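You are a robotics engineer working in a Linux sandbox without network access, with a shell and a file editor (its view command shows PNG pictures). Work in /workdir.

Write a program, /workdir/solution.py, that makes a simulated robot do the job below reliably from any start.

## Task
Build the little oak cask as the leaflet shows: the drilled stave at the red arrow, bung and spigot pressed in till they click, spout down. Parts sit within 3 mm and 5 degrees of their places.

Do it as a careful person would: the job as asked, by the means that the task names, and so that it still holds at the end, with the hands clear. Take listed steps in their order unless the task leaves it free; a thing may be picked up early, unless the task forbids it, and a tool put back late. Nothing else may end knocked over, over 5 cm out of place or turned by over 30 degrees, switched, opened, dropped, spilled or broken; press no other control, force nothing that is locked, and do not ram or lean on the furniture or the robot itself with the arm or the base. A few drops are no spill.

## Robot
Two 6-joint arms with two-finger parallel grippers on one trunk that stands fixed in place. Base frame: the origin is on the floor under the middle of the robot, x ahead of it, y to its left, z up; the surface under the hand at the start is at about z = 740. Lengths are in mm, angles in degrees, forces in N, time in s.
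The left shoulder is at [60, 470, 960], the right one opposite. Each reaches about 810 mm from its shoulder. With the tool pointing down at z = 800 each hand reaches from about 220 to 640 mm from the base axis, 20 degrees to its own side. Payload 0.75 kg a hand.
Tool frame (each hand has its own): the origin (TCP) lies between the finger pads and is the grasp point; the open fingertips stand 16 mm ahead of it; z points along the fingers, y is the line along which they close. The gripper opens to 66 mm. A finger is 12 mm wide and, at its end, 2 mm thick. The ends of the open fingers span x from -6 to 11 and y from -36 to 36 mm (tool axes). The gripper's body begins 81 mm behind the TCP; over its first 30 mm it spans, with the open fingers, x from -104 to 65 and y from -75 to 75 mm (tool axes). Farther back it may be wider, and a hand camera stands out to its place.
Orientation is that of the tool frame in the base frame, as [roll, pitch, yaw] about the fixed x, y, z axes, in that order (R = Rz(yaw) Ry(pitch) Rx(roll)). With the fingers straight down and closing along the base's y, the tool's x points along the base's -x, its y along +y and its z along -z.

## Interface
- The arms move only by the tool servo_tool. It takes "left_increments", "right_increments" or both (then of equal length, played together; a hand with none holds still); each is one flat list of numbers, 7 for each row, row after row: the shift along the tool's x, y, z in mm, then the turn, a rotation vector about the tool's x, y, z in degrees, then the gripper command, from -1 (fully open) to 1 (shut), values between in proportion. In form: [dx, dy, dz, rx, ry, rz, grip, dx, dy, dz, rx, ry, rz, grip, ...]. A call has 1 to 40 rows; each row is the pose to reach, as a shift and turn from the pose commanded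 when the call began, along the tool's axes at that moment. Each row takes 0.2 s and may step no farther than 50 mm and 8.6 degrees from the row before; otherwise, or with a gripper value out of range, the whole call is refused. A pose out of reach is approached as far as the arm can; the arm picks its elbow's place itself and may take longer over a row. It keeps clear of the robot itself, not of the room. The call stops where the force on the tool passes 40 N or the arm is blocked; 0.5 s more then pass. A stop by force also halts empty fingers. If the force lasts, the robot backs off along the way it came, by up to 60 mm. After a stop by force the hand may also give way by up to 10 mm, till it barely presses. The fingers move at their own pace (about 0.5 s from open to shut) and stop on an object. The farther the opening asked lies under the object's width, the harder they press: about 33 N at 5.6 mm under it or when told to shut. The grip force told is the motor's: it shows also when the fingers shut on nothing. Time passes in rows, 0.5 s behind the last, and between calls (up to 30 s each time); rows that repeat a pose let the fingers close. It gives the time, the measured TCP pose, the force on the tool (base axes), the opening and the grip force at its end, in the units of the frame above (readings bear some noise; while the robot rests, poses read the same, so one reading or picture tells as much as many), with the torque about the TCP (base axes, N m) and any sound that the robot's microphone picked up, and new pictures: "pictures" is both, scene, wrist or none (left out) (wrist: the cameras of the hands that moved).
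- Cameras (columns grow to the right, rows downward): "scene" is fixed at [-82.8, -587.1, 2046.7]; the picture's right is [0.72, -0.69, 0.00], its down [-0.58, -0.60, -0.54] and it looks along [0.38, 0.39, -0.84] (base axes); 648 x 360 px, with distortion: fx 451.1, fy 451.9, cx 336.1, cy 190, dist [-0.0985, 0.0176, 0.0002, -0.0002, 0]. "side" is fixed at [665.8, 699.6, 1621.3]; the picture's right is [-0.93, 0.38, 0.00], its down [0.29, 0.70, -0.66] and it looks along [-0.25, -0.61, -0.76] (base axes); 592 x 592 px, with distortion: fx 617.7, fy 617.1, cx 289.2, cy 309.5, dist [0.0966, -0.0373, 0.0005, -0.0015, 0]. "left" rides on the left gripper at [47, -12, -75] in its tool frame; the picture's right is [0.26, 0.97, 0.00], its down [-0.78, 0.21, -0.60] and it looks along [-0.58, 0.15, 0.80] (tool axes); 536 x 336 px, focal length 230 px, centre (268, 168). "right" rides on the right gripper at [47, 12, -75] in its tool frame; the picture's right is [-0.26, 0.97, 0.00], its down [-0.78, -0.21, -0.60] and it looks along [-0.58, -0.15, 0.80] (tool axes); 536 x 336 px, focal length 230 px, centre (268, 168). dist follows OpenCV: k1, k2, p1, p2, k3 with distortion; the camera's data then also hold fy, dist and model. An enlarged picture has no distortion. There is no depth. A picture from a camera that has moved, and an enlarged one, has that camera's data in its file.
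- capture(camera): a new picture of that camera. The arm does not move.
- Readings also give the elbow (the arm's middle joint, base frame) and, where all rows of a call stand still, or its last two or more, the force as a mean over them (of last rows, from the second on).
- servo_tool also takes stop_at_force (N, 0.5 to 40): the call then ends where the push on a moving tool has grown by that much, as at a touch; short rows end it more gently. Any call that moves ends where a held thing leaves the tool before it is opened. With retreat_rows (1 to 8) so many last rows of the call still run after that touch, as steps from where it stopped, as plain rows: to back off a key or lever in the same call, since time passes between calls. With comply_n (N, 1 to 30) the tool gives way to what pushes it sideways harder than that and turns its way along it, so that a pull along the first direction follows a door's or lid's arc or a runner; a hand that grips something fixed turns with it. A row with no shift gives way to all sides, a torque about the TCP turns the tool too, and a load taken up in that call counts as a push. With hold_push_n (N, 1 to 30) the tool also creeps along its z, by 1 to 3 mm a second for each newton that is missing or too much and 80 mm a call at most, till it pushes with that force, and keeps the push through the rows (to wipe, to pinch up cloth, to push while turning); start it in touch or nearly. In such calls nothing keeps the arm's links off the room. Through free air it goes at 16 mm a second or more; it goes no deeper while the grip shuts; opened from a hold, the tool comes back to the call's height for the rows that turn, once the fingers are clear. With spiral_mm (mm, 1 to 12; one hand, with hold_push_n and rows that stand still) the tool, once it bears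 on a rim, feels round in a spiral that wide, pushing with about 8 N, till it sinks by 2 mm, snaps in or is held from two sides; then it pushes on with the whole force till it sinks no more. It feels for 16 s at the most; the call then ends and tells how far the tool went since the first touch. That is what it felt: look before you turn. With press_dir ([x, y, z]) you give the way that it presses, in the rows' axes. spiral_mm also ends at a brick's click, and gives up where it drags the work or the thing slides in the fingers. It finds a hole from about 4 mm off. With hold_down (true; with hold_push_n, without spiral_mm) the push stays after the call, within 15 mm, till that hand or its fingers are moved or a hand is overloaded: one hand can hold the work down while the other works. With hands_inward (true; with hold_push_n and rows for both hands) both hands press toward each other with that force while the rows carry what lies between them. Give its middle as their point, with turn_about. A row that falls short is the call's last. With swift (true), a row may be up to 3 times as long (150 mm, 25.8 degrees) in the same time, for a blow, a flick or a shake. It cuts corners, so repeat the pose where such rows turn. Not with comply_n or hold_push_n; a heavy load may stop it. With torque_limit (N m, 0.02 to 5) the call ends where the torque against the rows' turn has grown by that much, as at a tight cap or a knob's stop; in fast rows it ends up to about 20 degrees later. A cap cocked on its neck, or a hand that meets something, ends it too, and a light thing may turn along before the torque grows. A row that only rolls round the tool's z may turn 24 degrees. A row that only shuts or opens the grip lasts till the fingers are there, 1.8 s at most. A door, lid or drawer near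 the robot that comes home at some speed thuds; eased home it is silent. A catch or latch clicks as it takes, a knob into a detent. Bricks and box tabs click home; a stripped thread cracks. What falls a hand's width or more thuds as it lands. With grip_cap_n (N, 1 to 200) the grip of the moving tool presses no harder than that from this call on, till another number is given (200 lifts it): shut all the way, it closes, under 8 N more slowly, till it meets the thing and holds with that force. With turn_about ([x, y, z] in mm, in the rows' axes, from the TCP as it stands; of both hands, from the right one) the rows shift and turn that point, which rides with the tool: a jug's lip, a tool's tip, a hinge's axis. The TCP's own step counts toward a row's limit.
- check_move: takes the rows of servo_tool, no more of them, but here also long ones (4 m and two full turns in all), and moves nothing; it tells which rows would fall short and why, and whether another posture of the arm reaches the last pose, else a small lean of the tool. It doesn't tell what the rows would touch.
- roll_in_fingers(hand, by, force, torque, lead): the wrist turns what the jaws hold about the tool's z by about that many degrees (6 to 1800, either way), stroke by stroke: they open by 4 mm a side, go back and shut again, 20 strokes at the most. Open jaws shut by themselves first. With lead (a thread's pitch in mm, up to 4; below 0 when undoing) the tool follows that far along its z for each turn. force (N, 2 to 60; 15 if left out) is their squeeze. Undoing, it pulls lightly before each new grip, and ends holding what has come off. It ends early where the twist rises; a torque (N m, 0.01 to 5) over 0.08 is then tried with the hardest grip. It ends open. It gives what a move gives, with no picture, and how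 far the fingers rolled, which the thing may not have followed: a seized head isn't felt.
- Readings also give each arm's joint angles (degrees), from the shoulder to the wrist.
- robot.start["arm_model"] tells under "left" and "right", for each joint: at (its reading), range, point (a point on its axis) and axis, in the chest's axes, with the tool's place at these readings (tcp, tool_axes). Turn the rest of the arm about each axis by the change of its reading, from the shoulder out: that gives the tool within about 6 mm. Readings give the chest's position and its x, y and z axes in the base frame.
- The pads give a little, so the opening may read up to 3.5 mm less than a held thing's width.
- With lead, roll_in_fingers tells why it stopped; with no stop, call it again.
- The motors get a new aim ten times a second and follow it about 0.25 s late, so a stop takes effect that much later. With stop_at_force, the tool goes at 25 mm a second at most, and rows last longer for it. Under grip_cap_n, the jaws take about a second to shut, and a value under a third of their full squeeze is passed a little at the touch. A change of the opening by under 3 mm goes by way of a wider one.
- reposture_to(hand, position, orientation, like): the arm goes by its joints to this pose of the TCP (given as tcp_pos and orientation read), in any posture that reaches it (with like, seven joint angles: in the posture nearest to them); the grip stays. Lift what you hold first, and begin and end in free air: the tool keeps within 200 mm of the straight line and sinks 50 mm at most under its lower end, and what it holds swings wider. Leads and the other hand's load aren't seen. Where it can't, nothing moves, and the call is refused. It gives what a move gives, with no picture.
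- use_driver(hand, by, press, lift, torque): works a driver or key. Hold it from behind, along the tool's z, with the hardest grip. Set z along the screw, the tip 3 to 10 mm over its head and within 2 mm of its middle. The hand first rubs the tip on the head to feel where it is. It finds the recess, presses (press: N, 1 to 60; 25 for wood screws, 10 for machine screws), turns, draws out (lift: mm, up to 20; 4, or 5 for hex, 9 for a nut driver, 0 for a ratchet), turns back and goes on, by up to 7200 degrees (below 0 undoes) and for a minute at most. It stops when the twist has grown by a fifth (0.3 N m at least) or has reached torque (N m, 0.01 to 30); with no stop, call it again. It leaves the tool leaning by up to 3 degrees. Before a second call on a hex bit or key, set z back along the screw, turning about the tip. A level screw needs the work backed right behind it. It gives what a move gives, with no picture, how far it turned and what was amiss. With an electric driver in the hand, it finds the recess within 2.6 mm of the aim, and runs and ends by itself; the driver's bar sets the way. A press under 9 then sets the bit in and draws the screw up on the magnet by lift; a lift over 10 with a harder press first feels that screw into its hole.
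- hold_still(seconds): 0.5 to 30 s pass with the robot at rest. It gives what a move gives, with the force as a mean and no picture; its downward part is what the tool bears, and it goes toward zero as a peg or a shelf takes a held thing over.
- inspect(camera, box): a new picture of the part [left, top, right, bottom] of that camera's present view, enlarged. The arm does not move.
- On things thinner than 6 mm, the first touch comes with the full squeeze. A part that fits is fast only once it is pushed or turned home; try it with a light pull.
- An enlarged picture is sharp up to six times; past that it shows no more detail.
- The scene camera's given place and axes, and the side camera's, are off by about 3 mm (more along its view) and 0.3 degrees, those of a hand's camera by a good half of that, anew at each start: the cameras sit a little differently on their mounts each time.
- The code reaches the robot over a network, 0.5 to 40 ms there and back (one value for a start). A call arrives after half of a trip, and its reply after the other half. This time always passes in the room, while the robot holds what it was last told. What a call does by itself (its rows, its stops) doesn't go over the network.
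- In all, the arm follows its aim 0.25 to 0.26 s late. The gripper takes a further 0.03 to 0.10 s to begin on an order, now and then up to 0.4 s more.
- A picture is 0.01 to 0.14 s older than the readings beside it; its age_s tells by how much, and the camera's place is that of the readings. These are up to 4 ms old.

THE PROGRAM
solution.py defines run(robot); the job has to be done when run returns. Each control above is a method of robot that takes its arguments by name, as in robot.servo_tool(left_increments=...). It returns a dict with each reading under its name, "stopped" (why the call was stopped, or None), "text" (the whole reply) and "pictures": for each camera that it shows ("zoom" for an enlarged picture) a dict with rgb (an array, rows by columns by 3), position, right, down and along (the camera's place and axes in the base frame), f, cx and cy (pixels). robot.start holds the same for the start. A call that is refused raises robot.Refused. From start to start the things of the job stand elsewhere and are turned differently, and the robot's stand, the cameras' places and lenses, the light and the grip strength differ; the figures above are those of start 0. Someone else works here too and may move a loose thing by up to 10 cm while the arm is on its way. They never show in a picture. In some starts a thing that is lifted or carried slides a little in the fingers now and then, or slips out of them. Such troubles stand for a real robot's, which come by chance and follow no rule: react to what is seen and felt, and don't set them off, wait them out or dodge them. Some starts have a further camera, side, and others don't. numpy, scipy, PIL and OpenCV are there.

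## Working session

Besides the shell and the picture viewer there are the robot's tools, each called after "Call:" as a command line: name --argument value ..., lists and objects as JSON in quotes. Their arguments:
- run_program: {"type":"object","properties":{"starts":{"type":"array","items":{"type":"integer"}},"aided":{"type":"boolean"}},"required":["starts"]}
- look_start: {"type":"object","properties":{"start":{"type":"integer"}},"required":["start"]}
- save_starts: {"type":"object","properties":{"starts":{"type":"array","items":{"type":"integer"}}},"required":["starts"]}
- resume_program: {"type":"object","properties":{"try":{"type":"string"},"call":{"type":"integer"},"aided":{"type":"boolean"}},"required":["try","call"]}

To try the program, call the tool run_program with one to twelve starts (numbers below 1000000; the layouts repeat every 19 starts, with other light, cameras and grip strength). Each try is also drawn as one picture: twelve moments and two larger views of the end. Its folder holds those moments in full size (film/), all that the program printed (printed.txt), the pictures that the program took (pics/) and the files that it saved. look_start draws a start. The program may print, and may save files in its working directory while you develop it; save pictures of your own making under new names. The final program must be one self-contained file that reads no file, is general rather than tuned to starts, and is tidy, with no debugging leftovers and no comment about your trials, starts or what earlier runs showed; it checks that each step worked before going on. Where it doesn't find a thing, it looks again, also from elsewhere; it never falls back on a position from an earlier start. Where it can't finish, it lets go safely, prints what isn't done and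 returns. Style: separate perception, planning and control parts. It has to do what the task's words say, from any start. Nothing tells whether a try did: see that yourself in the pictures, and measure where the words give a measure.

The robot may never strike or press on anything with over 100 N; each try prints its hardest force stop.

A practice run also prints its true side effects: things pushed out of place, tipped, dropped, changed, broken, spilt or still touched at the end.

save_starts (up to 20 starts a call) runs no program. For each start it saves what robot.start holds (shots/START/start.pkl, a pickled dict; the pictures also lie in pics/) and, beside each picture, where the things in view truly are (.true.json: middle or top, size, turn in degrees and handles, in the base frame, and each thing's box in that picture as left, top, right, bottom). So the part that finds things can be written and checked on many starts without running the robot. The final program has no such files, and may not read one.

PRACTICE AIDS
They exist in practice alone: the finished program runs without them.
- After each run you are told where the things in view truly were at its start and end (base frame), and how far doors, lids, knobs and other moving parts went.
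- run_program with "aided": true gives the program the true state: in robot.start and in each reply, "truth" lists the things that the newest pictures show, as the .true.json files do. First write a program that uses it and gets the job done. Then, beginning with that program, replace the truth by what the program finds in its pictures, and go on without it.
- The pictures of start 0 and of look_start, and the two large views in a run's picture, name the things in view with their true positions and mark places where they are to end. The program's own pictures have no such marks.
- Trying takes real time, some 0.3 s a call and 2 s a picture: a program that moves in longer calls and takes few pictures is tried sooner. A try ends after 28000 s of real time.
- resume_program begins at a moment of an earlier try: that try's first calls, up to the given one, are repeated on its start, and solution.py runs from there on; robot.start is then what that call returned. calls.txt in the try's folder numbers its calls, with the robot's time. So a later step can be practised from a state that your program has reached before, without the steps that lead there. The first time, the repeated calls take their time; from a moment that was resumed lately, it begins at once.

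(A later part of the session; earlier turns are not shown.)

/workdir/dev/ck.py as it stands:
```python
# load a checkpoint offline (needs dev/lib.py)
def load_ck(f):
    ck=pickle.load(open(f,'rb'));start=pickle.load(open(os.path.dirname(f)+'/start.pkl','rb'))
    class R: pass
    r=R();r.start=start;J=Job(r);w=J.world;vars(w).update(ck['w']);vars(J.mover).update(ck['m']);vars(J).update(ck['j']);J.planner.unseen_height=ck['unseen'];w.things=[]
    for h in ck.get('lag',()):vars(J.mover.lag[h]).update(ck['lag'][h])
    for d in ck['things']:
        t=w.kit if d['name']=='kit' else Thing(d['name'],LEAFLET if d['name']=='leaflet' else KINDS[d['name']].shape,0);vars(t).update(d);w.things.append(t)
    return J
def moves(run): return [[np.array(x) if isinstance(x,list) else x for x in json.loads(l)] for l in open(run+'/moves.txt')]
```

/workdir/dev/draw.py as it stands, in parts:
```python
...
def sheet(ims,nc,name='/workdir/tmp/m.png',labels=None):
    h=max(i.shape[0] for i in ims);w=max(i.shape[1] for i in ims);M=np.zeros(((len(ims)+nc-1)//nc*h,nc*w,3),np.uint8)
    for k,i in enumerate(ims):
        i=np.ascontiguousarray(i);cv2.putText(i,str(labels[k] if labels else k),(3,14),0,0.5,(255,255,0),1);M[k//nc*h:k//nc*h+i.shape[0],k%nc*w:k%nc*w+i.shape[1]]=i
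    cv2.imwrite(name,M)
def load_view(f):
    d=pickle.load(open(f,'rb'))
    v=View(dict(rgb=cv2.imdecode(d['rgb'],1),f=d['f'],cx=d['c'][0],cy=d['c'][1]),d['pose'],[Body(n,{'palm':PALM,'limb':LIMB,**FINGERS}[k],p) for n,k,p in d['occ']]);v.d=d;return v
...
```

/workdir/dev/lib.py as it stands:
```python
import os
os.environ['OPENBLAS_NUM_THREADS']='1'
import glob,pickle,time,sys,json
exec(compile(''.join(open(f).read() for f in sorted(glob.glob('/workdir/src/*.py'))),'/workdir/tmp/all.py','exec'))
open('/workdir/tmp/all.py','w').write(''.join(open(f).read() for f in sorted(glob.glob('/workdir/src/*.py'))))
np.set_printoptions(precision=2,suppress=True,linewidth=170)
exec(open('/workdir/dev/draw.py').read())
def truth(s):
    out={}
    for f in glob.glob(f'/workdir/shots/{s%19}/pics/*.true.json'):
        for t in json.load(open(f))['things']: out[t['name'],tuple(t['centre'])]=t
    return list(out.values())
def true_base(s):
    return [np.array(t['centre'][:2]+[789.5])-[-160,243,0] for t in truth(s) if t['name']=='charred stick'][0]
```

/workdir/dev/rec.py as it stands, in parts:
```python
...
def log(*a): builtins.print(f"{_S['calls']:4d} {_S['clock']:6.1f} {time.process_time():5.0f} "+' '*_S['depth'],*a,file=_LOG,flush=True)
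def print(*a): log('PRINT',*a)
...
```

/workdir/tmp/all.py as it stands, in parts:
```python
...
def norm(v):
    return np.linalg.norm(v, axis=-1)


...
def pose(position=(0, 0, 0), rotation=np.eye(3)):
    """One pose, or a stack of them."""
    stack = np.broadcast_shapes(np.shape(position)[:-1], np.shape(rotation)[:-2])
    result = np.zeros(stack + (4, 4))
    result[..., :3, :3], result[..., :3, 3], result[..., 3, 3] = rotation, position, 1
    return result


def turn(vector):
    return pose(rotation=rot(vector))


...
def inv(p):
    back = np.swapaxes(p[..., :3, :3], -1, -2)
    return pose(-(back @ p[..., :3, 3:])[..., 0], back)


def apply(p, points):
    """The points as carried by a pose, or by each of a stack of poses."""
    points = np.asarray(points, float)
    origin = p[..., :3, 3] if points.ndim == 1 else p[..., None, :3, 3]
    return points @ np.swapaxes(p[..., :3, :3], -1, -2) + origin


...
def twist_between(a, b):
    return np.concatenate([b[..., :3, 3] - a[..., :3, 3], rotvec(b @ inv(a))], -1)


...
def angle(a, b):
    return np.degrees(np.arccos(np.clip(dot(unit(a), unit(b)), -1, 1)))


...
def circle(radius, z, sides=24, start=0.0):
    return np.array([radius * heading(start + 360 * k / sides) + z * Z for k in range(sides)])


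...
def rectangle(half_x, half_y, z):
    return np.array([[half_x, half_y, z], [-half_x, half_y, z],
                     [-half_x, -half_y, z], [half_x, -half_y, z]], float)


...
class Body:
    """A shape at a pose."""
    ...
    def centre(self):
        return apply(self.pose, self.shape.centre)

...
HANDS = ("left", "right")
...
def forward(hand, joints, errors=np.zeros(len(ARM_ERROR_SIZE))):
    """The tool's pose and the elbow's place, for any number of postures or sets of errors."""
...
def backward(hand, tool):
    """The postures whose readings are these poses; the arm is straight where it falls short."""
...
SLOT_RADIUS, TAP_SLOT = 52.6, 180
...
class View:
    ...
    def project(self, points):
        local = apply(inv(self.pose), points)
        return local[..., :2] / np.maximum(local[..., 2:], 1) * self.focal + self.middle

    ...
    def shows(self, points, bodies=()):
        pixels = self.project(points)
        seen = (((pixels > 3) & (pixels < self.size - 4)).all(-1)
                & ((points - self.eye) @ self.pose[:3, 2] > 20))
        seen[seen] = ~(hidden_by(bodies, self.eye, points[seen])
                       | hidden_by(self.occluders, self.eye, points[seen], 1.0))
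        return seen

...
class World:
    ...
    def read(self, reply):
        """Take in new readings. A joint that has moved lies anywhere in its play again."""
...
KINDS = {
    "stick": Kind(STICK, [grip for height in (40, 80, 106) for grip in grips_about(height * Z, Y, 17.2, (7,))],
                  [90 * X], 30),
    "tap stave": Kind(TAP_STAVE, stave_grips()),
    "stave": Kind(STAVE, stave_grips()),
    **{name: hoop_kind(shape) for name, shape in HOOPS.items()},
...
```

```bash
cd /workdir; for s in 0 1 9; do echo "--- $s"; grep -E "TRIAL|STOPPED|SHORT|stuck|take |SOUND" runs/018_start$s/log.txt | cut -c18-190|sed 's/ off \[[^]]*\]//' ; done; grep -E "SHORT|STOPP" runs/018_start3/log.txt; grep PUSH runs/018_start0/log.txt | head -3 | cut -c1-700
```

```text
--- 0
  take tap stave@[-71. 191.  48.] G(left,w9,o28,c0.3,f350,p[ -2.   0. 142.],y[1. 0. 0.],z[ 0.    0.97 -0.26])
  TRIAL A e0 [-2.79 -1.63 16.07] end [ 0.25 -8.92 -0.36] t 18.5
  TRIAL B e0 [ 3.36 -1.48 19.09] end [ 5.01 -3.96 14.04] t 8.6
  TRIAL C e0 [ 4.48 -1.55 18.33] end [  5.37 -10.48  12.45] t 17.8
  TRIAL D e0 [-2.2  -4.63 15.32] end [-0.92 -1.67 -0.2 ] t 8.5
  TRIAL E e0 [ 4.46 -1.03 19.22] end [ 6.24 -7.23 13.22] t 2.0
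  TRIAL A e0 [ 3.24  0.57 16.79] end [ 4.02 -7.34 11.55] t 17.7
  TRIAL B e0 [ 2.1   0.56 14.55] end [ 4.   -2.66 12.96] t 8.6
  TRIAL C e0 [ 2.3   1.64 19.13] end [ 0.8  -2.57 10.67] t 17.9
  TRIAL D e0 [-2.26 -1.69 16.52] end [-1.22  0.2  -1.01] t 8.5
  TRIAL E e0 [-2.54 -1.71 14.6 ] end [-0.58  0.24 -0.38] t 1.7
  TRIAL A e0 [ 3.03  3.51 16.35] end [ 7.39 -2.24 12.67] t 17.7
  TRIAL B e0 [-1.8  -4.54 15.96] end [-0.6  -3.14 13.  ] t 8.5
  TRIAL C e0 [-2.06  1.04 18.28] end [ 2.82 -5.74 -0.86] t 18.5
  TRIAL D e0 [ 2.28 -1.12 17.56] end [ 9.05 -3.13 14.1 ] t 8.6
  TRIAL E e0 [ 0.04 -2.69 18.22] end [ 2.74 -7.04 13.32] t 1.9
  TRIAL A e0 [ 0.14 -0.3  17.57] end [-0.24 -3.6  13.16] t 17.7
  TRIAL B e0 [-1.74 -1.55 17.73] end [ 2.97 -5.32 13.36] t 8.5
  STOPPED servo_tool stopped in row 3 (left hand): it sank and bears again, or is held from two sides; the commanded pose is now the measured one
  TRIAL C e0 [ 0.78  1.59 15.23] end [ 1.01 -1.7   0.36] t 3.6
  TRIAL D e0 [ 3.13 -1.79 15.05] end [ 8.23 -5.84 14.35] t 8.6
  TRIAL E e0 [-1.83  0.76 16.73] end [ 2.21 -4.58 13.52] t 1.7
  TRIAL A e0 [-1.25  2.71 16.85] end [-0.72 -1.55  1.44] t 18.6
  TRIAL B e0 [-0.08  2.38 15.84] end [0.66 1.56 6.83] t 8.5
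  TRIAL C e0 [ 1.14 -1.54 17.13] end [ 6.31 -4.69 14.13] t 17.7
  TRIAL D e0 [-0.67 -0.78 15.33] end [ 3.27 -3.09 14.15] t 8.5
  TRIAL E e0 [ 1.37 -3.15 16.97] end [ 3.78 -7.83 13.8 ] t 1.8
  TRIAL A e0 [-0.73  2.94 15.39] end [-0.67 -3.3   1.36] t 18.3
  TRIAL B e0 [ 1.84 -0.77 18.11] end [ 3.58 -1.83 13.21] t 8.6
  STOPPED servo_tool stopped in row 3 (left hand): it sank and bears again, or is held from two sides; the commanded pose is now the measured one
  TRIAL C e0 [ 2.44  2.25 16.4 ] end [ 1.77 -2.17  0.36] t 3.5
  TRIAL D e0 [-0.09 -2.8  16.71] end [ 2.92 -6.65 13.51] t 8.5
  TRIAL E e0 [ 2.33  0.94 14.88] end [ 5.26 -2.8  13.88] t 1.7
--- 1
  take tap stave@[-71. 190.  47.] G(left,w34,o52,c0.2,f249,p[  4.   0. 113.],y[ 0. -1. -0.],z[-0.5   0.   -0.87])
  TRIAL A e0 [ 1.84 -1.77 17.09] end [-0.21 -1.56 -1.43] t 18.2
  TRIAL B e0 [ 1.77 -2.78 19.51] end [ 0.72 -0.74  8.81] t 8.6
  STOPPED servo_tool stopped in row 3 (left hand): it sank and bears again, or is held from two sides; the commanded pose is now the measured one
  TRIAL C e0 [-2.    1.96 13.75] end [ 7.04 -1.39 -0.75] t 7.7
  TRIAL D e0 [ 0.67  0.88 15.38] end [ 0.59  1.34 11.42] t 8.6
  TRIAL E e0 [ 2.45  0.03 15.49] end [11.68 -1.57 11.55] t 1.6
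  TRIAL A e0 [-1.13 -1.   16.73] end [-2.06 -7.54  9.96] t 13.9
  STOPPED servo_tool stopped in row 17 (left hand): the held thing left the tool; the commanded pose is now the measured one
  TRIAL B e0 [ 0.58 -2.26 15.65] end [ 0.05 -0.22  7.88] t 3.7
  TRIAL C e0 [-1.68 -0.54 15.09] end [  1.89  -3.06 -47.54] t 12.5
  TRIAL D e0 [-2.47  1.3  13.74] end [-3.04  9.85 -8.89] t 8.5
  TRIAL E e0 [-0.71  3.38 14.75] end [-0.39  3.26 -0.77] t 1.8
  TRIAL A e0 [-0.86  3.47 15.25] end [  6.52   4.46 -48.05] t 12.5
  TRIAL B e0 [ 2.43 -0.33 16.08] end [ 1.35 -2.49  5.14] t 8.5
  TRIAL C e0 [ 0.11 -3.45 18.34] end [ -0.7   -0.05 -64.29] t 12.5
  TRIAL D e0 [ 1.54  1.97 16.74] end [-1.65  9.71 -8.09] t 8.5
  TRIAL E e0 [ 2.12 -0.42 15.22] end [ 2.92  1.78 -1.78] t 1.7
  TRIAL A e0 [ 1.48  3.07 12.74] end [  5.91   9.17 -66.89] t 12.5
  TRIAL B e0 [ 0.   -1.18 13.28] end [-1.49 -3.98  6.  ] t 8.5
  TRIAL C e0 [ 0.32 -1.11 14.65] end [  3.81   6.36 -65.82] t 12.5
  TRIAL D e0 [-3.22  0.2  15.2 ] end [-3.08  6.6  -6.18] t 8.5
  TRIAL E e0 [ 3.38  0.8  16.49] end [ 4.   -0.3  -0.93] t 1.5
  TRIAL A e0 [ 1.21 -2.88 15.98] end [ -1.     1.49 -65.54] t 12.5
  TRIAL B e0 [ 0.54  4.15 13.59] end [-2.05  3.86  3.29] t 8.6
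  TRIAL C e0 [-4.06  1.16 12.91] end [ -0.04  -1.51 -49.83] t 12.5
  TRIAL D e0 [-0.14 -1.34 14.17] end [-0.84  6.43 -5.84] t 8.5
  TRIAL E e0 [ 1.54 -2.6  14.9 ] end [ 1.82 -3.15 -1.04] t 1.5
  TRIAL A e0 [ 0.33 -0.89 15.99] end [ -0.31   1.59 -66.32] t 12.6
  TRIAL B e0 [-1.13  1.07 14.87] end [-0.91 -2.42  6.33] t 8.6
  TRIAL C e0 [ 2.28  1.8  14.52] end [  5.63   7.55 -64.73] t 12.5
  TRIAL D e0 [ 1.3  -1.07 13.1 ] end [-0.15  3.89 -8.8 ] t 8.6
  TRIAL E e0 [-3.05  0.42 15.03] end [-2.31 -0.59 -0.57] t 2.0
--- 9
  take tap stave@[-71. 190.  48.] G(left,w33,o51,c0.6,f382,p[  2.   0. 144.],y[ 0. -1. -0.],z[-0.87  0.   -0.5 ])
  TRIAL A e0 [-0.49  2.22 13.67] end [23.12  0.62 -1.42] t 17.5
  TRIAL B e0 [ 1.36 -5.14 20.64] end [-2.36 -2.79 -0.32] t 8.6
  STOPPED servo_tool stopped in row 3 (left hand): the held thing left the tool; the commanded pose is now the measured one
  TRIAL C e0 [ 2.73 -3.66 17.93] end [-11.76 -15.4  -10.9 ] t 13.7
  TRIAL D e0 [ 0.02 -1.02 15.21] end [ 2.31  5.86 -6.01] t 8.5
  TRIAL E e0 [-0.52 -0.08 15.92] end [-0.58  0.24 -0.95] t 1.6
  TRIAL A e0 [ 0.39  1.5  16.  ] end [  1.77   2.26 -65.29] t 12.5
  TRIAL B e0 [ 2.92 -3.24 16.69] end [-0.97 -1.8  -2.67] t 8.5
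  TRIAL C e0 [-1.44  0.28 13.6 ] end [ -0.25  -3.33 -63.72] t 12.6
  TRIAL D e0 [ 0.87 -2.36 18.33] end [ 0.69  5.17 -3.41] t 8.6
  TRIAL E e0 [ 1.15 -1.31 18.16] end [-0.04 -1.68 -1.73] t 1.7
  TRIAL A e0 [-0.36 -3.53 14.86] end [  1.57  -9.73 -59.83] t 12.5
  TRIAL B e0 [ 2.43  0.1  16.04] end [ 2.27  1.56 -0.53] t 8.6
  TRIAL C e0 [ 3.12 -2.9  17.39] end [  4.08   0.53 -64.78] t 12.6
  TRIAL D e0 [-3.64 -0.39 18.34] end [-2.94  4.54 -6.55] t 8.6
  TRIAL E e0 [ 2.15  0.17 17.24] end [ 2.69  0.63 -0.6 ] t 1.7
  TRIAL A e0 [-1.98 -0.79 18.39] end [ -1.75  -0.11 -62.86] t 12.6
  TRIAL B e0 [-0.97 -1.95 16.87] end [-1.84  0.98 -2.26] t 8.6
  TRIAL C e0 [ 2.08  0.09 16.06] end [  2.91   2.3  -65.6 ] t 12.5
  TRIAL D e0 [ 0.67  0.34 14.12] end [ 4.01  4.81 -1.35] t 8.5
  TRIAL E e0 [ 1.11  1.1  15.44] end [ 1.72  1.73 -1.04] t 1.6
  TRIAL A e0 [-1.6  -1.47 17.51] end [ -1.74  -3.14 -62.07] t 12.6
  TRIAL B e0 [ 2.97  1.9  13.43] end [-0.14  2.76 -0.06] t 8.5
  TRIAL C e0 [-2.2   0.41 14.  ] end [ -0.7   -2.1  -64.09] t 12.5
  TRIAL D e0 [ 0.72  1.36 15.94] end [ 1.3   8.59 -6.73] t 8.5
  TRIAL E e0 [-0.94 -0.26 15.88] end [-0.52 -0.72 -0.88] t 1.5
  TRIAL A e0 [ 1.69  2.55 16.38] end [  4.91  -1.97 -46.5 ] t 12.5
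  TRIAL B e0 [-2.02 -2.44 18.92] end [-3.82 -1.12  1.07] t 8.5
  TRIAL C e0 [ 0.22  3.1  18.02] end [  3.39  -1.43 -45.66] t 12.5
  TRIAL D e0 [ 0.38  0.69 15.12] end [ 1.73  7.07 -4.36] t 8.6
  TRIAL E e0 [ 1.5   2.9  15.72] end [ 1.59  4.17 -2.23] t 1.9
  22   68.1    16   SHORT right [-3.1  -0.37  0.25  0.55 -0.41 -0.12] clock: 68.1 ; left_tcp_pos: [402.7, 71.7, 889.0] ; left_orientation: [-159.1, -31.6, 0.3] ; left_force: [-3.8, 8.4, -4.9] ; left_wrist_torque: [0.06, -0.25, -0.5] ; left_gripper_width: 65.0 ; left_finger_force: 0.0 ; left_joint angles: [62.4, 42.1, 0.0, 66.3, -37.4, 80.6, -102.0] ; left_elbow: [175.1, 252.1, 1142.9] ; right_tcp_pos: [479.5, 40.2, 891.3] ; right_orientation: [175.7, -60.3, 90.1] ; right_force: [-0.4, 
  24   71.5    17   SHORT right [-4.9  -0.71 -0.51 -0.33  0.32  0.82] clock: 71.5 ; left_tcp_pos: [415.9, 92.4, 878.2] ; left_orientation: [-157.0, -30.5, 2.0] ; left_force: [-1.9, 16.0, -11.5] ; left_wrist_torque: [0.37, -0.12, -0.4] ; left_gripper_width: 64.4 ; left_finger_force: 0.2 ; left_joint angles: [60.0, 42.9, 0.0, 67.1, -37.1, 81.1, -102.1] ; left_elbow: [185.1, 255.7, 1140.5] ; right_tcp_pos: [499.3, 59.2, 880.3] ; right_orientation: [175.2, -61.6, 89.2] ; right_force: [-0.5
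  49  128.3    27  PUSH clock: 128.3 ; left_tcp_pos: [460.3, -21.2, 923.7] ; left_orientation: [176.7, -76.3, -84.7] ; left_force: [5.9, -3.6, 7.7] ; left_mean force: [-0.49, 0.05, 8.56] ; left_wrist_torque: [-0.25, -0.06, -0.06] ; left_gripper_width: 8.0 ; left_finger_force: 32.8 ; left_joint angles: [37.0, 42.5, 0.0, 82.1, 101.3, 50.5, 57.0] ; left_elbow: [256.1, 323.1, 1141.2] ; right_tcp_pos: [504.6, -108.9, 881.5] ; right_orientation: [103.3, -6.3, -158.7] ; right_force: [-2.3, -0.3, 0.8] ; right_mean force: [-3.99, -1.28, 1.44] ; right_wrist_torque: [-0.04, -0.04, -0.01] ; right_gripper_width: 65.6 ; right_finger_force: 0.1 ; right_joint angles: [19.3, 58.1, 0.0, 59.9, 76.6, 86.9, -21.
  63  172.9    28  PUSH clock: 172.9 ; left_tcp_pos: [462.9, -22.3, 935.9] ; left_orientation: [-178.9, -78.2, -88.8] ; left_force: [6.2, -4.7, 9.3] ; left_mean force: [-0.67, -0.27, 8.69] ; left_wrist_torque: [-0.1, -0.18, -0.02] ; left_gripper_width: 7.7 ; left_finger_force: 33.2 ; left_joint angles: [36.9, 41.9, 0.0, 81.8, 103.0, 51.1, 55.5] ; left_elbow: [251.5, 322.2, 1139.7] ; right_tcp_pos: [504.9, -109.6, 879.9] ; right_orientation: [103.3, -6.6, -158.7] ; right_force: [-0.2, 0.2, 1.6] ; right_mean force: [-0.79, -0.31, 0.42] ; right_wrist_torque: [0.02, -0.02, 0.02] ; right_gripper_width: 65.6 ; right_finger_force: 0.0 ; right_joint angles: [19.2, 58.3, 0.0, 59.9, 76.7, 87.0, -21.5]
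  83  226.4    29  PUSH clock: 226.4 ; left_tcp_pos: [461.8, -20.6, 933.7] ; left_orientation: [-179.5, -80.8, -89.1] ; left_force: [5.0, -5.7, 7.7] ; left_mean force: [-0.8, -0.27, 8.74] ; left_wrist_torque: [-0.2, -0.03, 0.12] ; left_gripper_width: 7.4 ; left_finger_force: 32.4 ; left_joint angles: [36.5, 43.1, 0.0, 82.1, 105.7, 54.0, 52.7] ; left_elbow: [260.2, 322.1, 1137.5] ; right_tcp_pos: [504.8, -109.6, 879.4] ; right_orientation: [103.2, -6.7, -158.8] ; right_force: [0.5, -0.4, -0.3] ; right_mean force: [-0.2, -0.06, 0.08] ; right_wrist_torque: [0.0, -0.01, -0.03] ; right_gripper_width: 65.6 ; right_finger_force: 0.0 ; right_joint angles: [19.2, 58.4, 0.0, 59.8, 76.7, 87.0, -21.4] ;
```

```bash
cd /workdir && tail -32 runs/016_start0/log.txt | cut -c1-200; cat > tmp/a.py <<'EOF'
exec(open('dev/lib.py').read());exec(open('dev/ck.py').read())
M=moves('runs/016_start0');prev=None
for m in M[-12:]:
    if prev is not None:print(m[0],'step',m[4]-prev[4],'daim',m[3]-prev[3],'lead',m[3]-m[4])
    prev=m
print(m[4])
EOF
python tmp/a.py; grep -n "_play\|dither\|aim" tmp/e0.py 2>/dev/null | head; ls tmp/*.py
```

```text
 167  311.9     2  resumed [[460.4, -22.1, 906.2], [363.6, -41.2, 876.0]] [[460.6, -22.7, 906.9], [363.1, -41.2, 876.1]]
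 188  368.6     3  180 1.5 first [-3.27  1.51 -9.59] mean [-0.35  0.15 -0.51] sd [0.47 0.74 0.88 0.1  0.09 0.2  0.29 0.2  0.32]
 208  409.8     3  180 3 first [ 0.21 -0.77 -0.57] mean [-0.24  0.23 -0.17] sd [0.6  0.58 0.59 0.11 0.12 0.23 0.39 0.22 0.5 ]
 228  445.1     4  180 6 first [-0.9   0.41 -0.58] mean [-0.08  0.61  0.01] sd [0.67 0.45 0.71 0.07 0.11 0.29 0.4  0.21 0.53]
 228  445.1     4  [ 1.34  3.45 -4.33  1.13  1.42 -0.7 ] [[-0.05 -1.3  -0.8  -0.12  0.14 -0.15]
 [ 0.27  0.85  0.61  0.26  0.14  0.4 ]]
 246  481.5     4  [[-0.    1.15 -0.19  0.35  0.02 -0.4 ]
 [ 0.14  1.05 -0.49  0.64  0.29 -0.78]
 [ 0.15  0.93 -0.15 -0.5   0.15  0.55]
 [ 0.04  0.92 -0.46  0.73  0.21 -0.87]
 [ 0.13  1.23 -0.37  0.47  0.24 -0.37]
 [ 0.    0.97 -0.4   0.64  0.26 -0.48]]
 267  543.0     6  72 1.5 first [ 1.24  0.65 -1.92] mean [ 0.32 -0.11  0.06] sd [0.92 0.51 0.63 0.06 0.14 0.2  0.44 0.21 0.38]
 287  584.1     6  72 3 first [-0.63 -1.82  0.03] mean [-0.1   0.27 -0.11] sd [0.7  1.07 0.62 0.09 0.21 0.36 0.35 0.2  0.33]
 307  619.6     6  72 6 first [-0.59  2.08 -1.1 ] mean [ 0.09 -0.35 -0.13] sd [0.66 0.59 0.39 0.07 0.18 0.26 0.35 0.22 0.33]
 307  619.6     6  [-1.82  2.65 -2.51 -1.17  1.62  0.43] [[ 0.   -1.29 -0.6   0.34  0.27 -0.08]
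 [ 0.28  0.82  0.55  0.17  0.14  0.32]]
 325  655.4     7  [[-0.11  1.19 -0.54  0.14  0.12 -0.07]
 [-0.03  0.85 -0.19 -0.13  0.2   0.32]
 [-0.02  1.21 -0.49 -0.47 -0.17  0.41]
 [-0.21  1.19 -0.29  0.4   0.72 -0.39]
 [ 0.03  0.92 -0.07  0.29  0.1  -0.2 ]
 [-0.06  0.89 -0.56 -0.38  0.09  0.62]]
 325  655.4     7  END 123 MB
315 step [-1.91  2.68 -2.69 -1.57  2.11  1.  ] daim [-2.39  4.34 -3.67 -1.6   1.93  1.43] lead [-0.17 -0.41 -1.14  0.25 -0.02  0.31]
316 step [-0.02  1.21 -0.49 -0.47 -0.17  0.41] daim [0.   0.83 0.   0.   0.   0.  ] lead [-0.15 -0.78 -0.65  0.72  0.15 -0.1 ]
317 step [ 1.89 -3.64  2.73  1.06 -1.91 -0.5 ] daim [ 2.42 -5.1   3.62  1.56 -2.01 -1.34] lead [ 0.38 -2.25  0.24  1.22  0.05 -0.93]
318 step [-1.6   2.69 -2.49 -0.45  1.29  0.22] daim [-2.37  4.25 -3.53 -1.25  1.92  1.06] lead [-0.39 -0.69 -0.8   0.42  0.68 -0.09]
319 step [-0.21  1.19 -0.29  0.4   0.72 -0.39] daim [0.   1.01 0.   0.   0.   0.  ] lead [-0.19 -0.87 -0.52  0.01 -0.04  0.3 ]
320 step [ 1.9  -4.03  3.34  1.42 -1.87 -0.94] daim [ 2.35 -5.37  3.7   1.52 -1.77 -1.24] lead [ 0.27 -2.2  -0.16  0.11  0.05  0.  ]
321 step [-1.97  2.83 -3.15 -2.22  1.82  1.82] daim [-2.4   4.3  -3.7  -1.75  1.88  1.51] lead [-0.17 -0.73 -0.71  0.59  0.11 -0.32]
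322 step [ 0.03  0.92 -0.07  0.29  0.1  -0.2 ] daim [0.   1.01 0.   0.   0.   0.  ] lead [-0.2  -0.64 -0.64  0.3   0.02 -0.11]
323 step [ 1.9  -3.89  3.27  1.96 -1.88 -1.79] daim [ 2.42 -5.36  3.72  1.65 -1.98 -1.52] lead [ 0.32 -2.11 -0.19 -0.01 -0.08  0.16]
324 step [-1.81  2.97 -2.84 -1.74  1.67  0.87] daim [-2.39  4.35 -3.71 -1.74  1.87  1.52] lead [-0.26 -0.73 -1.06 -0.02  0.12  0.81]
325 step [-0.06  0.89 -0.56 -0.38  0.09  0.62] daim [0. 1. 0. 0. 0. 0.] lead [-0.2  -0.61 -0.5   0.36  0.03  0.19]
[ -53.77   32.76   84.56  104.04   35.04 -117.28]
tmp/a.py
tmp/all.py
tmp/an.py
tmp/an2.py
tmp/an3.py
tmp/d1.py
tmp/d2.py
tmp/d3.py
tmp/d4.py
tmp/d5.py
tmp/d6.py
tmp/d7.py
tmp/d8.py
tmp/d9.py
tmp/e1.py
tmp/e2.py
tmp/exp.py
tmp/k1.py
tmp/k2.py
tmp/k3.py
tmp/leaf.py
tmp/leaf2.py
tmp/p1.py
tmp/p2.py
tmp/s1.py
tmp/s2.py
tmp/s3.py
tmp/s4.py
tmp/t1.py
tmp/t10.py
tmp/t11.py
tmp/t2.py
tmp/t3.py
tmp/t4.py
tmp/t5.py
tmp/t6.py
tmp/t7.py
tmp/t8.py
tmp/t9.py
```

```bash
cd /workdir && cat > tmp/a.py <<'EOF'
exec(open('dev/lib.py').read())
ims=[];lab=[]
for run in ('018_start0','018_start1'):
    fs=sorted(glob.glob(f'runs/{run}/v*.pkl'));n=0
    for f in fs[14:]:
        v=load_view(f)
        if v.focal>400:
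            T=[p for nme,p,h in v.d['things'] if nme=='tap stave'][0];c=v.project(apply(T,-14*Z));s=v.focal/norm(apply(T,-14*Z)-v.eye)
            k=13/s;M=np.array([[k,0,210-k*c[0]],[0,k,200-k*c[1]]]);ims.append(cv2.warpAffine(v.rgb[:,:,::-1],M,(420,400),flags=cv2.INTER_CUBIC));lab.append(f'{f[-8:-4]} {s:.1f}px/mm');n+=1
            if n==3:break
sheet(ims,3,labels=lab)
EOF
python tmp/a.py
```

```text
(no output)
```

View /workdir/tmp/m.png

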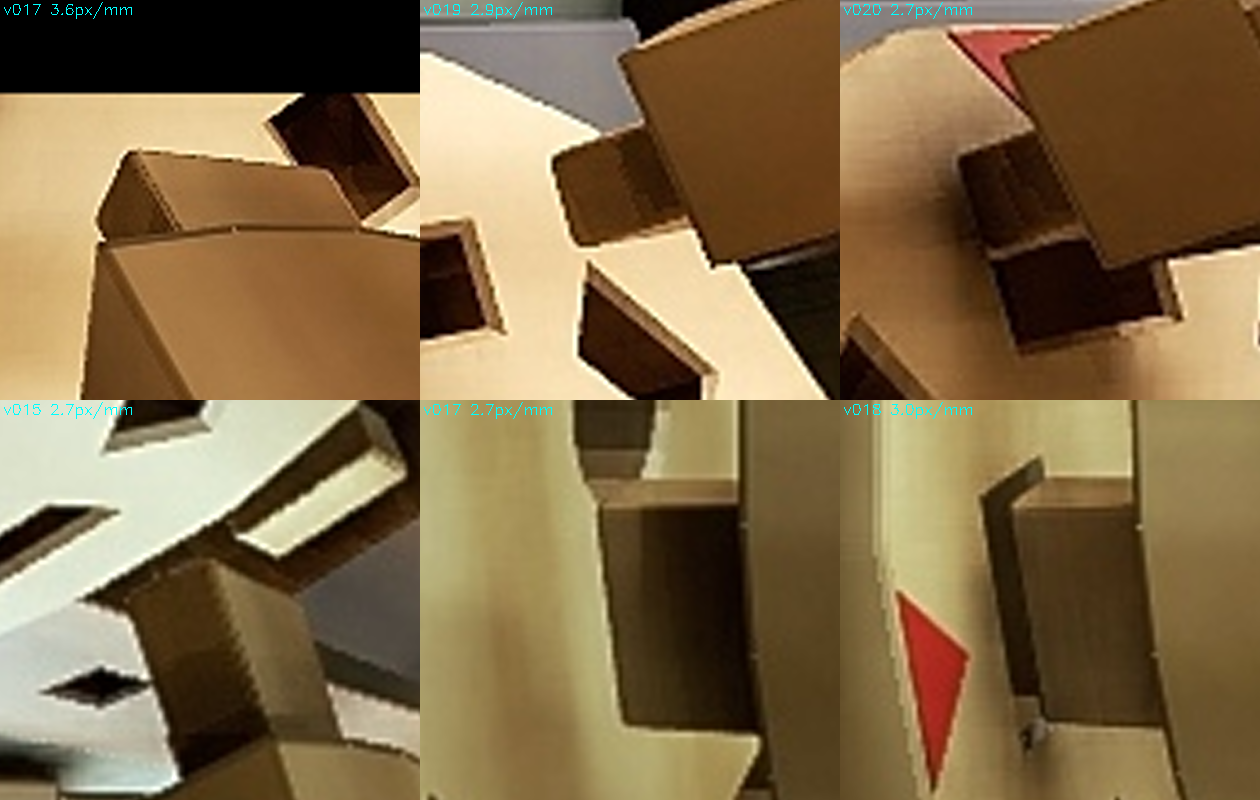

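```bash
cd /workdir && cat > tmp/a.py <<'EOF'
exec(open('dev/lib.py').read())
C=[]
for run in ('018_start0','018_start1','018_start9','017_start0','017_start2'):
    for f in sorted(glob.glob(f'runs/{run}/v*.pkl'))[:150]:
        d=pickle.load(open(f,'rb'));K=d['things'][0][1];eye=apply(inv(K),d['pose'][:3,3]);s=d['f']/norm(eye)
        if s>2.2 and d['name'] in HANDS:C.append((angle(eye,Z),s,f))
C.sort();ims=[];lab=[]
for a,s,f in C[:60:3]:
    v=load_view(f);K=v.d['things'][0][1];k=22
    for az in (0,36,-36,72,-72,108,-108,144,-144,180):
        P=K@turn(az*Z)@pose(SLOT_RADIUS*X);ot=[Body('',KINDS[n].shape,p) for n,p,h in v.d['things'] if n in KINDS]
        if v.shows(apply(P,rectangle(8,14,.5)),ot).all() and not any(norm(o.centre[:2]-P[:2,3])<15 for o in ot):
            g=np.stack(np.meshgrid(np.arange(-150,150)/k,-np.arange(-280,280)/k),-1);u=v.project(apply(P,np.c_[g.reshape(-1,2),np.zeros(g.size//2)])).reshape(g.shape).astype(np.float32)
            im=cv2.remap(v.rgb[:,:,::-1].copy(),u[...,0],u[...,1],cv2.INTER_CUBIC)
            for hx,hy in((3.75,9.25),(4.75,10.25)):
                for sx in(1,-1):
                    for y in(-5,0,5):cv2.circle(im,(int(150+sx*hx*k),280+y*k),1,(0,255,0),-1)
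                    cv2.circle(im,(150,int(280+sx*hy*k)),1,(0,255,0),-1)
            e=apply(inv(P),v.eye);ims.append(im);lab.append(f'{s:.1f} {(e/e[2])[:2].round(2)}');break
    if len(ims)==8:break
sheet(ims,4,labels=lab)
EOF
python tmp/a.py
```

```text
(no output)
```

View /workdir/tmp/m.png

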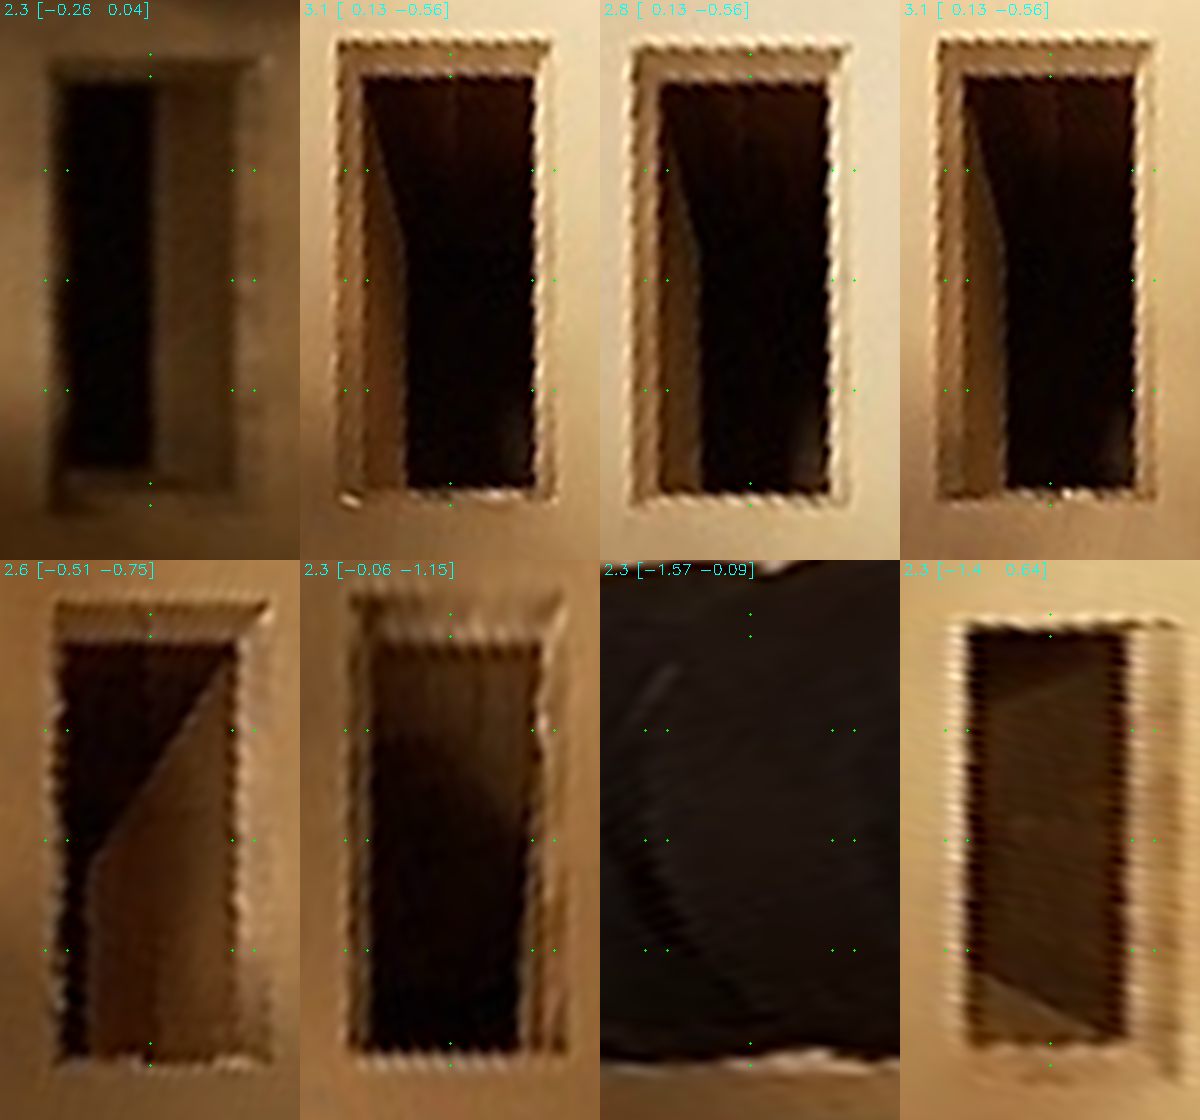

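```bash
cd /workdir && cat > tmp/a.py <<'EOF'
exec(open('dev/lib.py').read());exec(open('dev/ck.py').read())
import re
for s in (0,1,9):
    run=f'runs/018_start{s}';M={m[0]:m for m in moves(run)};P=[json.loads(l) for l in open(run+'/paths.txt')]
    R=[]
    for c,h,q0,path,q1,qo in P:
        if c>42 and h=='left' and len(path)==1 and path[0][1]-q0[1]>0.5:
            q0,p,q1=np.array(q0),np.array(path[0]),np.array(q1);T0,T1=forward(h,p)[0],forward(h,q1)[0]
            tip=T0[:3,3]*[1,1,0]+[0,0,805];e=apply(T1@inv(T0),tip)-tip
            R.append(np.r_[c,p-q0,q1-p,M[c][3]-q1,e,M[c][3]-p])
    R=np.array(R);print('start',s,len(R),'q',p,'tip err mean',R[:,19:22].mean(0),'sd',R[:,19:22].std(0),'sd 1st/2nd landing',R[::2,19:22].std(0),R[1::2,19:22].std(0))
    for j in range(6):
        o=[]
        for sg in(1,-1):
            k=R[:,1+j]*sg>0.3
            if k.sum()>2:o.append(f'{sg:+d}: n{k.sum()} step {R[k,1+j].mean():.2f} err {R[k,7+j].mean():.2f}±{R[k,7+j].std():.2f} lead {R[k,13+j].mean():.2f}±{R[k,13+j].std():.2f} used±{R[k,22+j].std():.2f}')
        print(' ',j,' | '.join(o))
    if s==0:print(R[10:30,[0,2,3,5,8,9,11,14,15,17,19,20,21]])
EOF
python tmp/a.py
```

```text
start 0 62 q [ -37.57   43.54   83.17 -112.57   53.11  -49.88] tip err mean [ 0.3  -0.45  0.94] sd [1.71 1.5  1.28] sd 1st/2nd landing [2.   1.86 1.13] [1.31 0.94 1.39]
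  0 +1: n49 step 0.81 err 0.04±0.13 lead 0.26±0.07 used±0.11 | -1: n13 step -0.74 err -0.19±0.29 lead -0.25±0.10 used±0.30
  1 +1: n62 step 1.30 err -0.03±0.17 lead -0.62±0.16 used±0.08
  2 +1: n38 step 0.74 err -0.08±0.20 lead -0.03±0.20 used±0.12 | -1: n16 step -0.81 err -0.01±0.21 lead -1.10±0.17 used±0.10
  3 -1: n60 step -1.03 err -0.08±0.29 lead -0.48±0.27 used±0.17
  4 +1: n59 step 0.79 err 0.02±0.19 lead 0.26±0.17 used±0.07
  5 +1: n61 step 1.70 err 0.03±0.29 lead 0.28±0.28 used±0.10
[[ 76.     1.66  -0.71   0.69  -0.1   -0.37   0.15  -0.66  -0.77   0.15   1.78   0.31   3.2 ]
 [ 80.     1.24   0.29   0.48  -0.1    0.13   0.01  -0.61  -0.14   0.19   1.29   0.54   0.76]
 [ 82.     1.67  -0.86   0.89  -0.05  -0.08   0.08  -0.66  -0.91   0.16   0.16   0.54   0.77]
 [ 87.     1.28   0.26   0.86  -0.17   0.24  -0.08  -0.49  -0.36   0.34   1.52   0.74   0.96]
 [ 90.     1.89  -1.11   0.98  -0.08   0.12  -0.08  -0.53  -1.23   0.36   0.79   0.63   0.42]
 [ 94.     1.27   0.3    0.9    0.21  -0.32   0.32  -0.77  -0.02   0.05   1.2   -0.25   0.22]
 [ 96.     1.15   0.88   0.82  -0.1   -0.39   0.09  -0.56   0.06   0.21   0.88  -1.11   3.16]
 [101.     1.13   0.85   0.84  -0.04  -0.11   0.04  -0.61  -0.02   0.27   2.19   0.51   1.3 ]
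 [104.     1.17   0.85   0.92  -0.16  -0.03  -0.2   -0.48  -0.05   0.5    0.28  -1.01   1.99]
 [108.     1.23   0.39   0.64  -0.05  -0.     0.15  -0.53  -0.16   0.2    2.17  -0.03   1.54]
 [111.     1.16   0.76   0.82  -0.08   0.22  -0.42  -0.52  -0.35   0.75  -0.58  -2.21   0.34]
 [115.     1.03   1.09   0.42  -0.09   0.21   0.3   -0.49  -0.32   0.09   0.52   0.06   1.23]
 [117.     1.34  -0.52   0.77  -0.01  -0.01   0.34  -0.59  -1.11  -0.03   1.18   1.72   0.38]
 [123.     1.07   0.71   0.85  -0.17  -0.13  -0.09  -0.48  -0.03   0.35   1.19   0.52   1.64]
 [126.     1.4    1.03   1.15   0.09  -0.26  -0.21  -0.71   0.14   0.61  -0.07  -2.37   0.75]
 [130.     1.22   0.29   0.63   0.41  -0.21   0.24  -1.05   0.07   0.21  -0.42  -0.31  -2.42]
 [133.     0.95   1.34   0.86  -0.17  -0.03   0.16  -0.6   -0.11   0.23   1.28  -1.06   3.1 ]
 [138.     1.21   0.63   0.58   0.04  -0.07   0.12  -0.78  -0.08   0.2    0.48  -0.28   0.55]
 [141.     1.84  -0.64   0.77  -0.17  -0.03   0.11  -0.59  -1.1    0.17  -0.05  -0.43   2.15]
 [145.     1.17   0.5    0.59   0.26  -0.37   0.16  -0.99   0.18   0.05   2.14  -0.23  -0.2 ]]
start 1 44 q [-51.76  50.2   40.13  26.92  72.65 -55.16] tip err mean [ 0.02  0.04 -0.09] sd [0.78 0.88 1.95] sd 1st/2nd landing [0.71 0.81 1.98] [0.84 0.94 1.93]
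  0 +1: n16 step 0.80 err -0.03±0.08 lead 0.36±0.06 used±0.03 | -1: n27 step -0.68 err 0.02±0.07 lead -0.30±0.07 used±0.03
  1 +1: n44 step 0.96 err -0.04±0.30 lead -0.66±0.26 used±0.12
  2 +1: n34 step 1.59 err 0.04±0.49 lead -0.14±0.42 used±0.18 | -1: n10 step -3.73 err 0.32±0.68 lead -1.42±0.60 used±0.19
  3 +1: n34 step 0.70 err 0.01±0.19 lead 0.28±0.16 used±0.08 | -1: n9 step -1.14 err 0.12±0.18 lead -0.08±0.14 used±0.09
  4 +1: n10 step 2.49 err -0.14±0.47 lead 0.21±0.39 used±0.12 | -1: n34 step -1.74 err -0.04±0.29 lead -0.22±0.26 used±0.10
  5 +1: n9 step 2.03 err -0.13±0.23 lead 0.43±0.19 used±0.07 | -1: n34 step -0.88 err -0.12±0.20 lead -0.11±0.18 used±0.08
start 9 42 q [-71.38  50.15  48.95  58.18  67.69 -86.76] tip err mean [ 0.1  -0.07  0.58] sd [1.03 0.97 1.7 ] sd 1st/2nd landing [0.92 0.84 1.65] [1.08 1.08 1.62]
  0 +1: n27 step 0.71 err -0.01±0.08 lead 0.24±0.08 used±0.03 | -1: n15 step -0.84 err 0.02±0.07 lead -0.26±0.07 used±0.03
  1 +1: n42 step 0.94 err -0.07±0.23 lead -0.57±0.19 used±0.10
  2 +1: n32 step 1.19 err 0.09±0.36 lead -0.30±0.30 used±0.17 | -1: n8 step -1.95 err -0.24±0.50 lead -0.93±0.52 used±0.25
  3 +1: n36 step 0.68 err 0.03±0.25 lead 0.55±0.21 used±0.08 | -1: n4 step -1.41 err -0.12±0.18 lead 0.33±0.14 used±0.08
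  4 +1: n3 step 2.56 err 0.11±0.23 lead -0.06±0.27 used±0.18 | -1: n37 step -0.92 err -0.04±0.29 lead -0.04±0.22 used±0.11
  5 +1: n4 step 2.55 err 0.10±0.37 lead 0.20±0.41 used±0.09 | -1: n37 step -1.46 err -0.04±0.29 lead -0.26±0.25 used±0.10
```

```bash
cd /workdir && cat > tmp/a.py <<'EOF'
exec(open('dev/lib.py').read());exec(open('dev/ck.py').read())
for s in (0,1,9):
    run=f'runs/018_start{s}';M={m[0]:m for m in moves(run)};P=[json.loads(l) for l in open(run+'/paths.txt')]
    S=[];L=[];Q=[]
    for c,h,q0,path,q1,qo in P:
        if c>42 and h=='left' and len(path)==1 and path[0][1]-q0[1]>0.5:
            S.append(np.array(path[0])-q0);L.append(M[c][3]-q1);Q.append(path[0])
    S,L,Q=map(np.array,(S,L,Q));E=np.zeros_like(L)
    for j in range(6):
        A=np.c_[np.ones(len(S)),np.sign(S[:,j])];E[:,j]=L[:,j]-A@np.linalg.lstsq(A,L[:,j],rcond=None)[0]
    T0,T1=forward('left',Q)[0],forward('left',Q-E)[0];tw=twist_between(T0,T1)
    tip=T0[:,:3,3]*[1,1,0]+[0,0,805];e=((T1@inv(T0))@np.c_[tip,np.ones(len(tip))][...,None])[:,:3,0]-tip
    W=twist_between(T0@pose(-200*Z),T1@pose(-200*Z))
    print(s,'tcp',tw.std(0),'wrist',W[:,:3].std(0),'tip',e.std(0),'joint',E.std(0));print(np.corrcoef(E.T).round(1));print('lag1',[round(np.corrcoef(E[1:,j],E[:-1,j])[0,1],2) for j in range(6)])
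EOF
python tmp/a.py; grep -n "" start0/../runs/018_start0/calls.txt | sed -n '60,64p'
```

```text
0 tcp [0.69 0.61 1.22 0.12 0.16 0.17] wrist [0.73 0.61 1.1 ] tip [0.88 0.72 1.22] joint [0.08 0.16 0.22 0.26 0.17 0.27]
[[ 1.   0.2 -0.2  0.5  0.6 -0.3]
 [ 0.2  1.  -0.6  0.2  0.4 -0.2]
 [-0.2 -0.6  1.  -0.6 -0.2  0.6]
 [ 0.5  0.2 -0.6  1.   0.4 -0.8]
 [ 0.6  0.4 -0.2  0.4  1.  -0.2]
 [-0.3 -0.2  0.6 -0.8 -0.2  1. ]]
lag1 [np.float64(-0.11), np.float64(0.08), np.float64(-0.03), np.float64(0.05), np.float64(-0.21), np.float64(-0.08)]
1 tcp [0.55 0.65 1.66 0.17 0.19 0.1 ] wrist [0.72 0.65 1.49] tip [0.74 0.86 1.66] joint [0.07 0.26 0.47 0.16 0.29 0.18]
[[ 1.   0.1 -0.1 -0.6  0.1  0.4]
 [ 0.1  1.  -0.8 -0.4  0.8  0.5]
 [-0.1 -0.8  1.   0.5 -0.9 -0.7]
 [-0.6 -0.4  0.5  1.  -0.5 -0.7]
 [ 0.1  0.8 -0.9 -0.5  1.   0.7]
 [ 0.4  0.5 -0.7 -0.7  0.7  1. ]]
lag1 [np.float64(0.22), np.float64(-0.1), np.float64(-0.04), np.float64(0.07), np.float64(-0.04), np.float64(0.17)]
9 tcp [0.75 0.61 1.39 0.22 0.17 0.14] wrist [0.74 0.62 1.23] tip [0.96 0.94 1.39] joint [0.08 0.19 0.36 0.2  0.22 0.27]
[[ 1.  -0.2  0.  -0.2 -0.5  0.1]
 [-0.2  1.  -0.8 -0.2  0.7  0.5]
 [ 0.  -0.8  1.   0.4 -0.7 -0.7]
 [-0.2 -0.2  0.4  1.  -0.4 -0.7]
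 [-0.5  0.7 -0.7 -0.4  1.   0.5]
 [ 0.1  0.5 -0.7 -0.7  0.5  1. ]]
lag1 [np.float64(0.03), np.float64(-0.28), np.float64(-0.29), np.float64(-0.21), np.float64(-0.29), np.float64(-0.31)]
60:60 151.9 s servo_tool
61:61 153.4 s servo_tool
62:62 155.1 s servo_tool
63:63 172.9 s servo_tool
64:64 174.6 s servo_tool
```

```bash
cd /workdir && cat > tmp/a.py <<'EOF'
exec(open('dev/lib.py').read())
import re
for s in (0,1):
  D=[]
  for l in open(f'runs/018_start{s}/log.txt'):
    if 'PUSH' in l:
        g=lambda k:np.array(eval(re.search(k+r': (\[[^\]]*\])',l).group(1)));r=[]
        for h in HANDS:
            q=backward(h,pose(g(h+'_tcp_pos'),Rotation.from_euler('xyz',g(h+'_orientation'),degrees=True).as_matrix()));j=np.delete(g(h+'_joint angles'),2)
            r+=[np.abs(q)-np.abs(j)] if 0 else [np.r_[q,j]]
        D.append(r)
  D=np.array(D);print(D[:3,0],D[:3,1],sep='\n')
  for k in (0,1):
    q,j=D[:,k,:6],D[:,k,6:];print('sd of sum/diff',np.minimum((q-j).std(0),(q+j).std(0)),'sd',q.std(0))
EOF
python tmp/a.py
```

```text
[[ -37.04   42.44   82.14 -101.37   50.43  -56.98   37.     42.5    82.1   101.3    50.5    57.  ]
 [ -36.93   41.91   81.85 -102.95   51.06  -55.63   36.9    41.9    81.8   103.     51.1    55.5 ]
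 [ -36.47   43.08   82.09 -105.66   54.02  -52.8    36.5    43.1    82.1   105.7    54.     52.7 ]]
[[ 19.27  58.04  60.02  76.69  86.85 -21.62  19.3   58.1   59.9   76.6   86.9  -21.6 ]
 [ 19.19  58.29  59.84  76.63  86.97 -21.42  19.2   58.3   59.9   76.7   87.   -21.5 ]
 [ 19.19  58.31  59.99  76.77  86.91 -21.47  19.2   58.4   59.8   76.7   87.   -21.4 ]]
sd of sum/diff [0.03 0.04 0.05 0.07 0.05 0.06] sd [0.46 1.33 1.43 5.33 1.89 4.26]
sd of sum/diff [0.   0.02 0.05 0.04 0.02 0.05] sd [0.02 0.08 0.04 0.04 0.03 0.07]
[[-53.09  48.57  48.48  29.94  65.79 -59.52  53.1   48.5   48.5  -29.9   65.7   59.4 ]
 [-52.24  51.2   43.01  27.96  69.07 -58.05  52.2   51.2   43.1  -27.9   69.1   58.  ]
 [-53.65  46.67  50.66  30.73  63.97 -61.74  53.6   46.7   50.7  -30.7   63.9   61.7 ]]
[[  71.37   49.48   70.92  -76.06   46.18 -160.8    71.4    49.5    70.9   -76.     46.1  -160.8 ]
 [  71.4    49.69   70.69  -75.78   46.1  -161.14   71.4    49.7    70.7   -75.9    46.1  -161.1 ]
 [  71.4    49.66   70.67  -75.7    46.17 -161.31   71.4    49.6    70.7   -75.8    46.1  -161.3 ]]
sd of sum/diff [0.03 0.04 0.07 0.05 0.06 0.06] sd [0.61 2.24 2.4  0.64 3.14 1.33]
sd of sum/diff [0.01 0.02 0.03 0.07 0.04 0.06] sd [0.01 0.05 0.06 0.08 0.04 0.14]
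```

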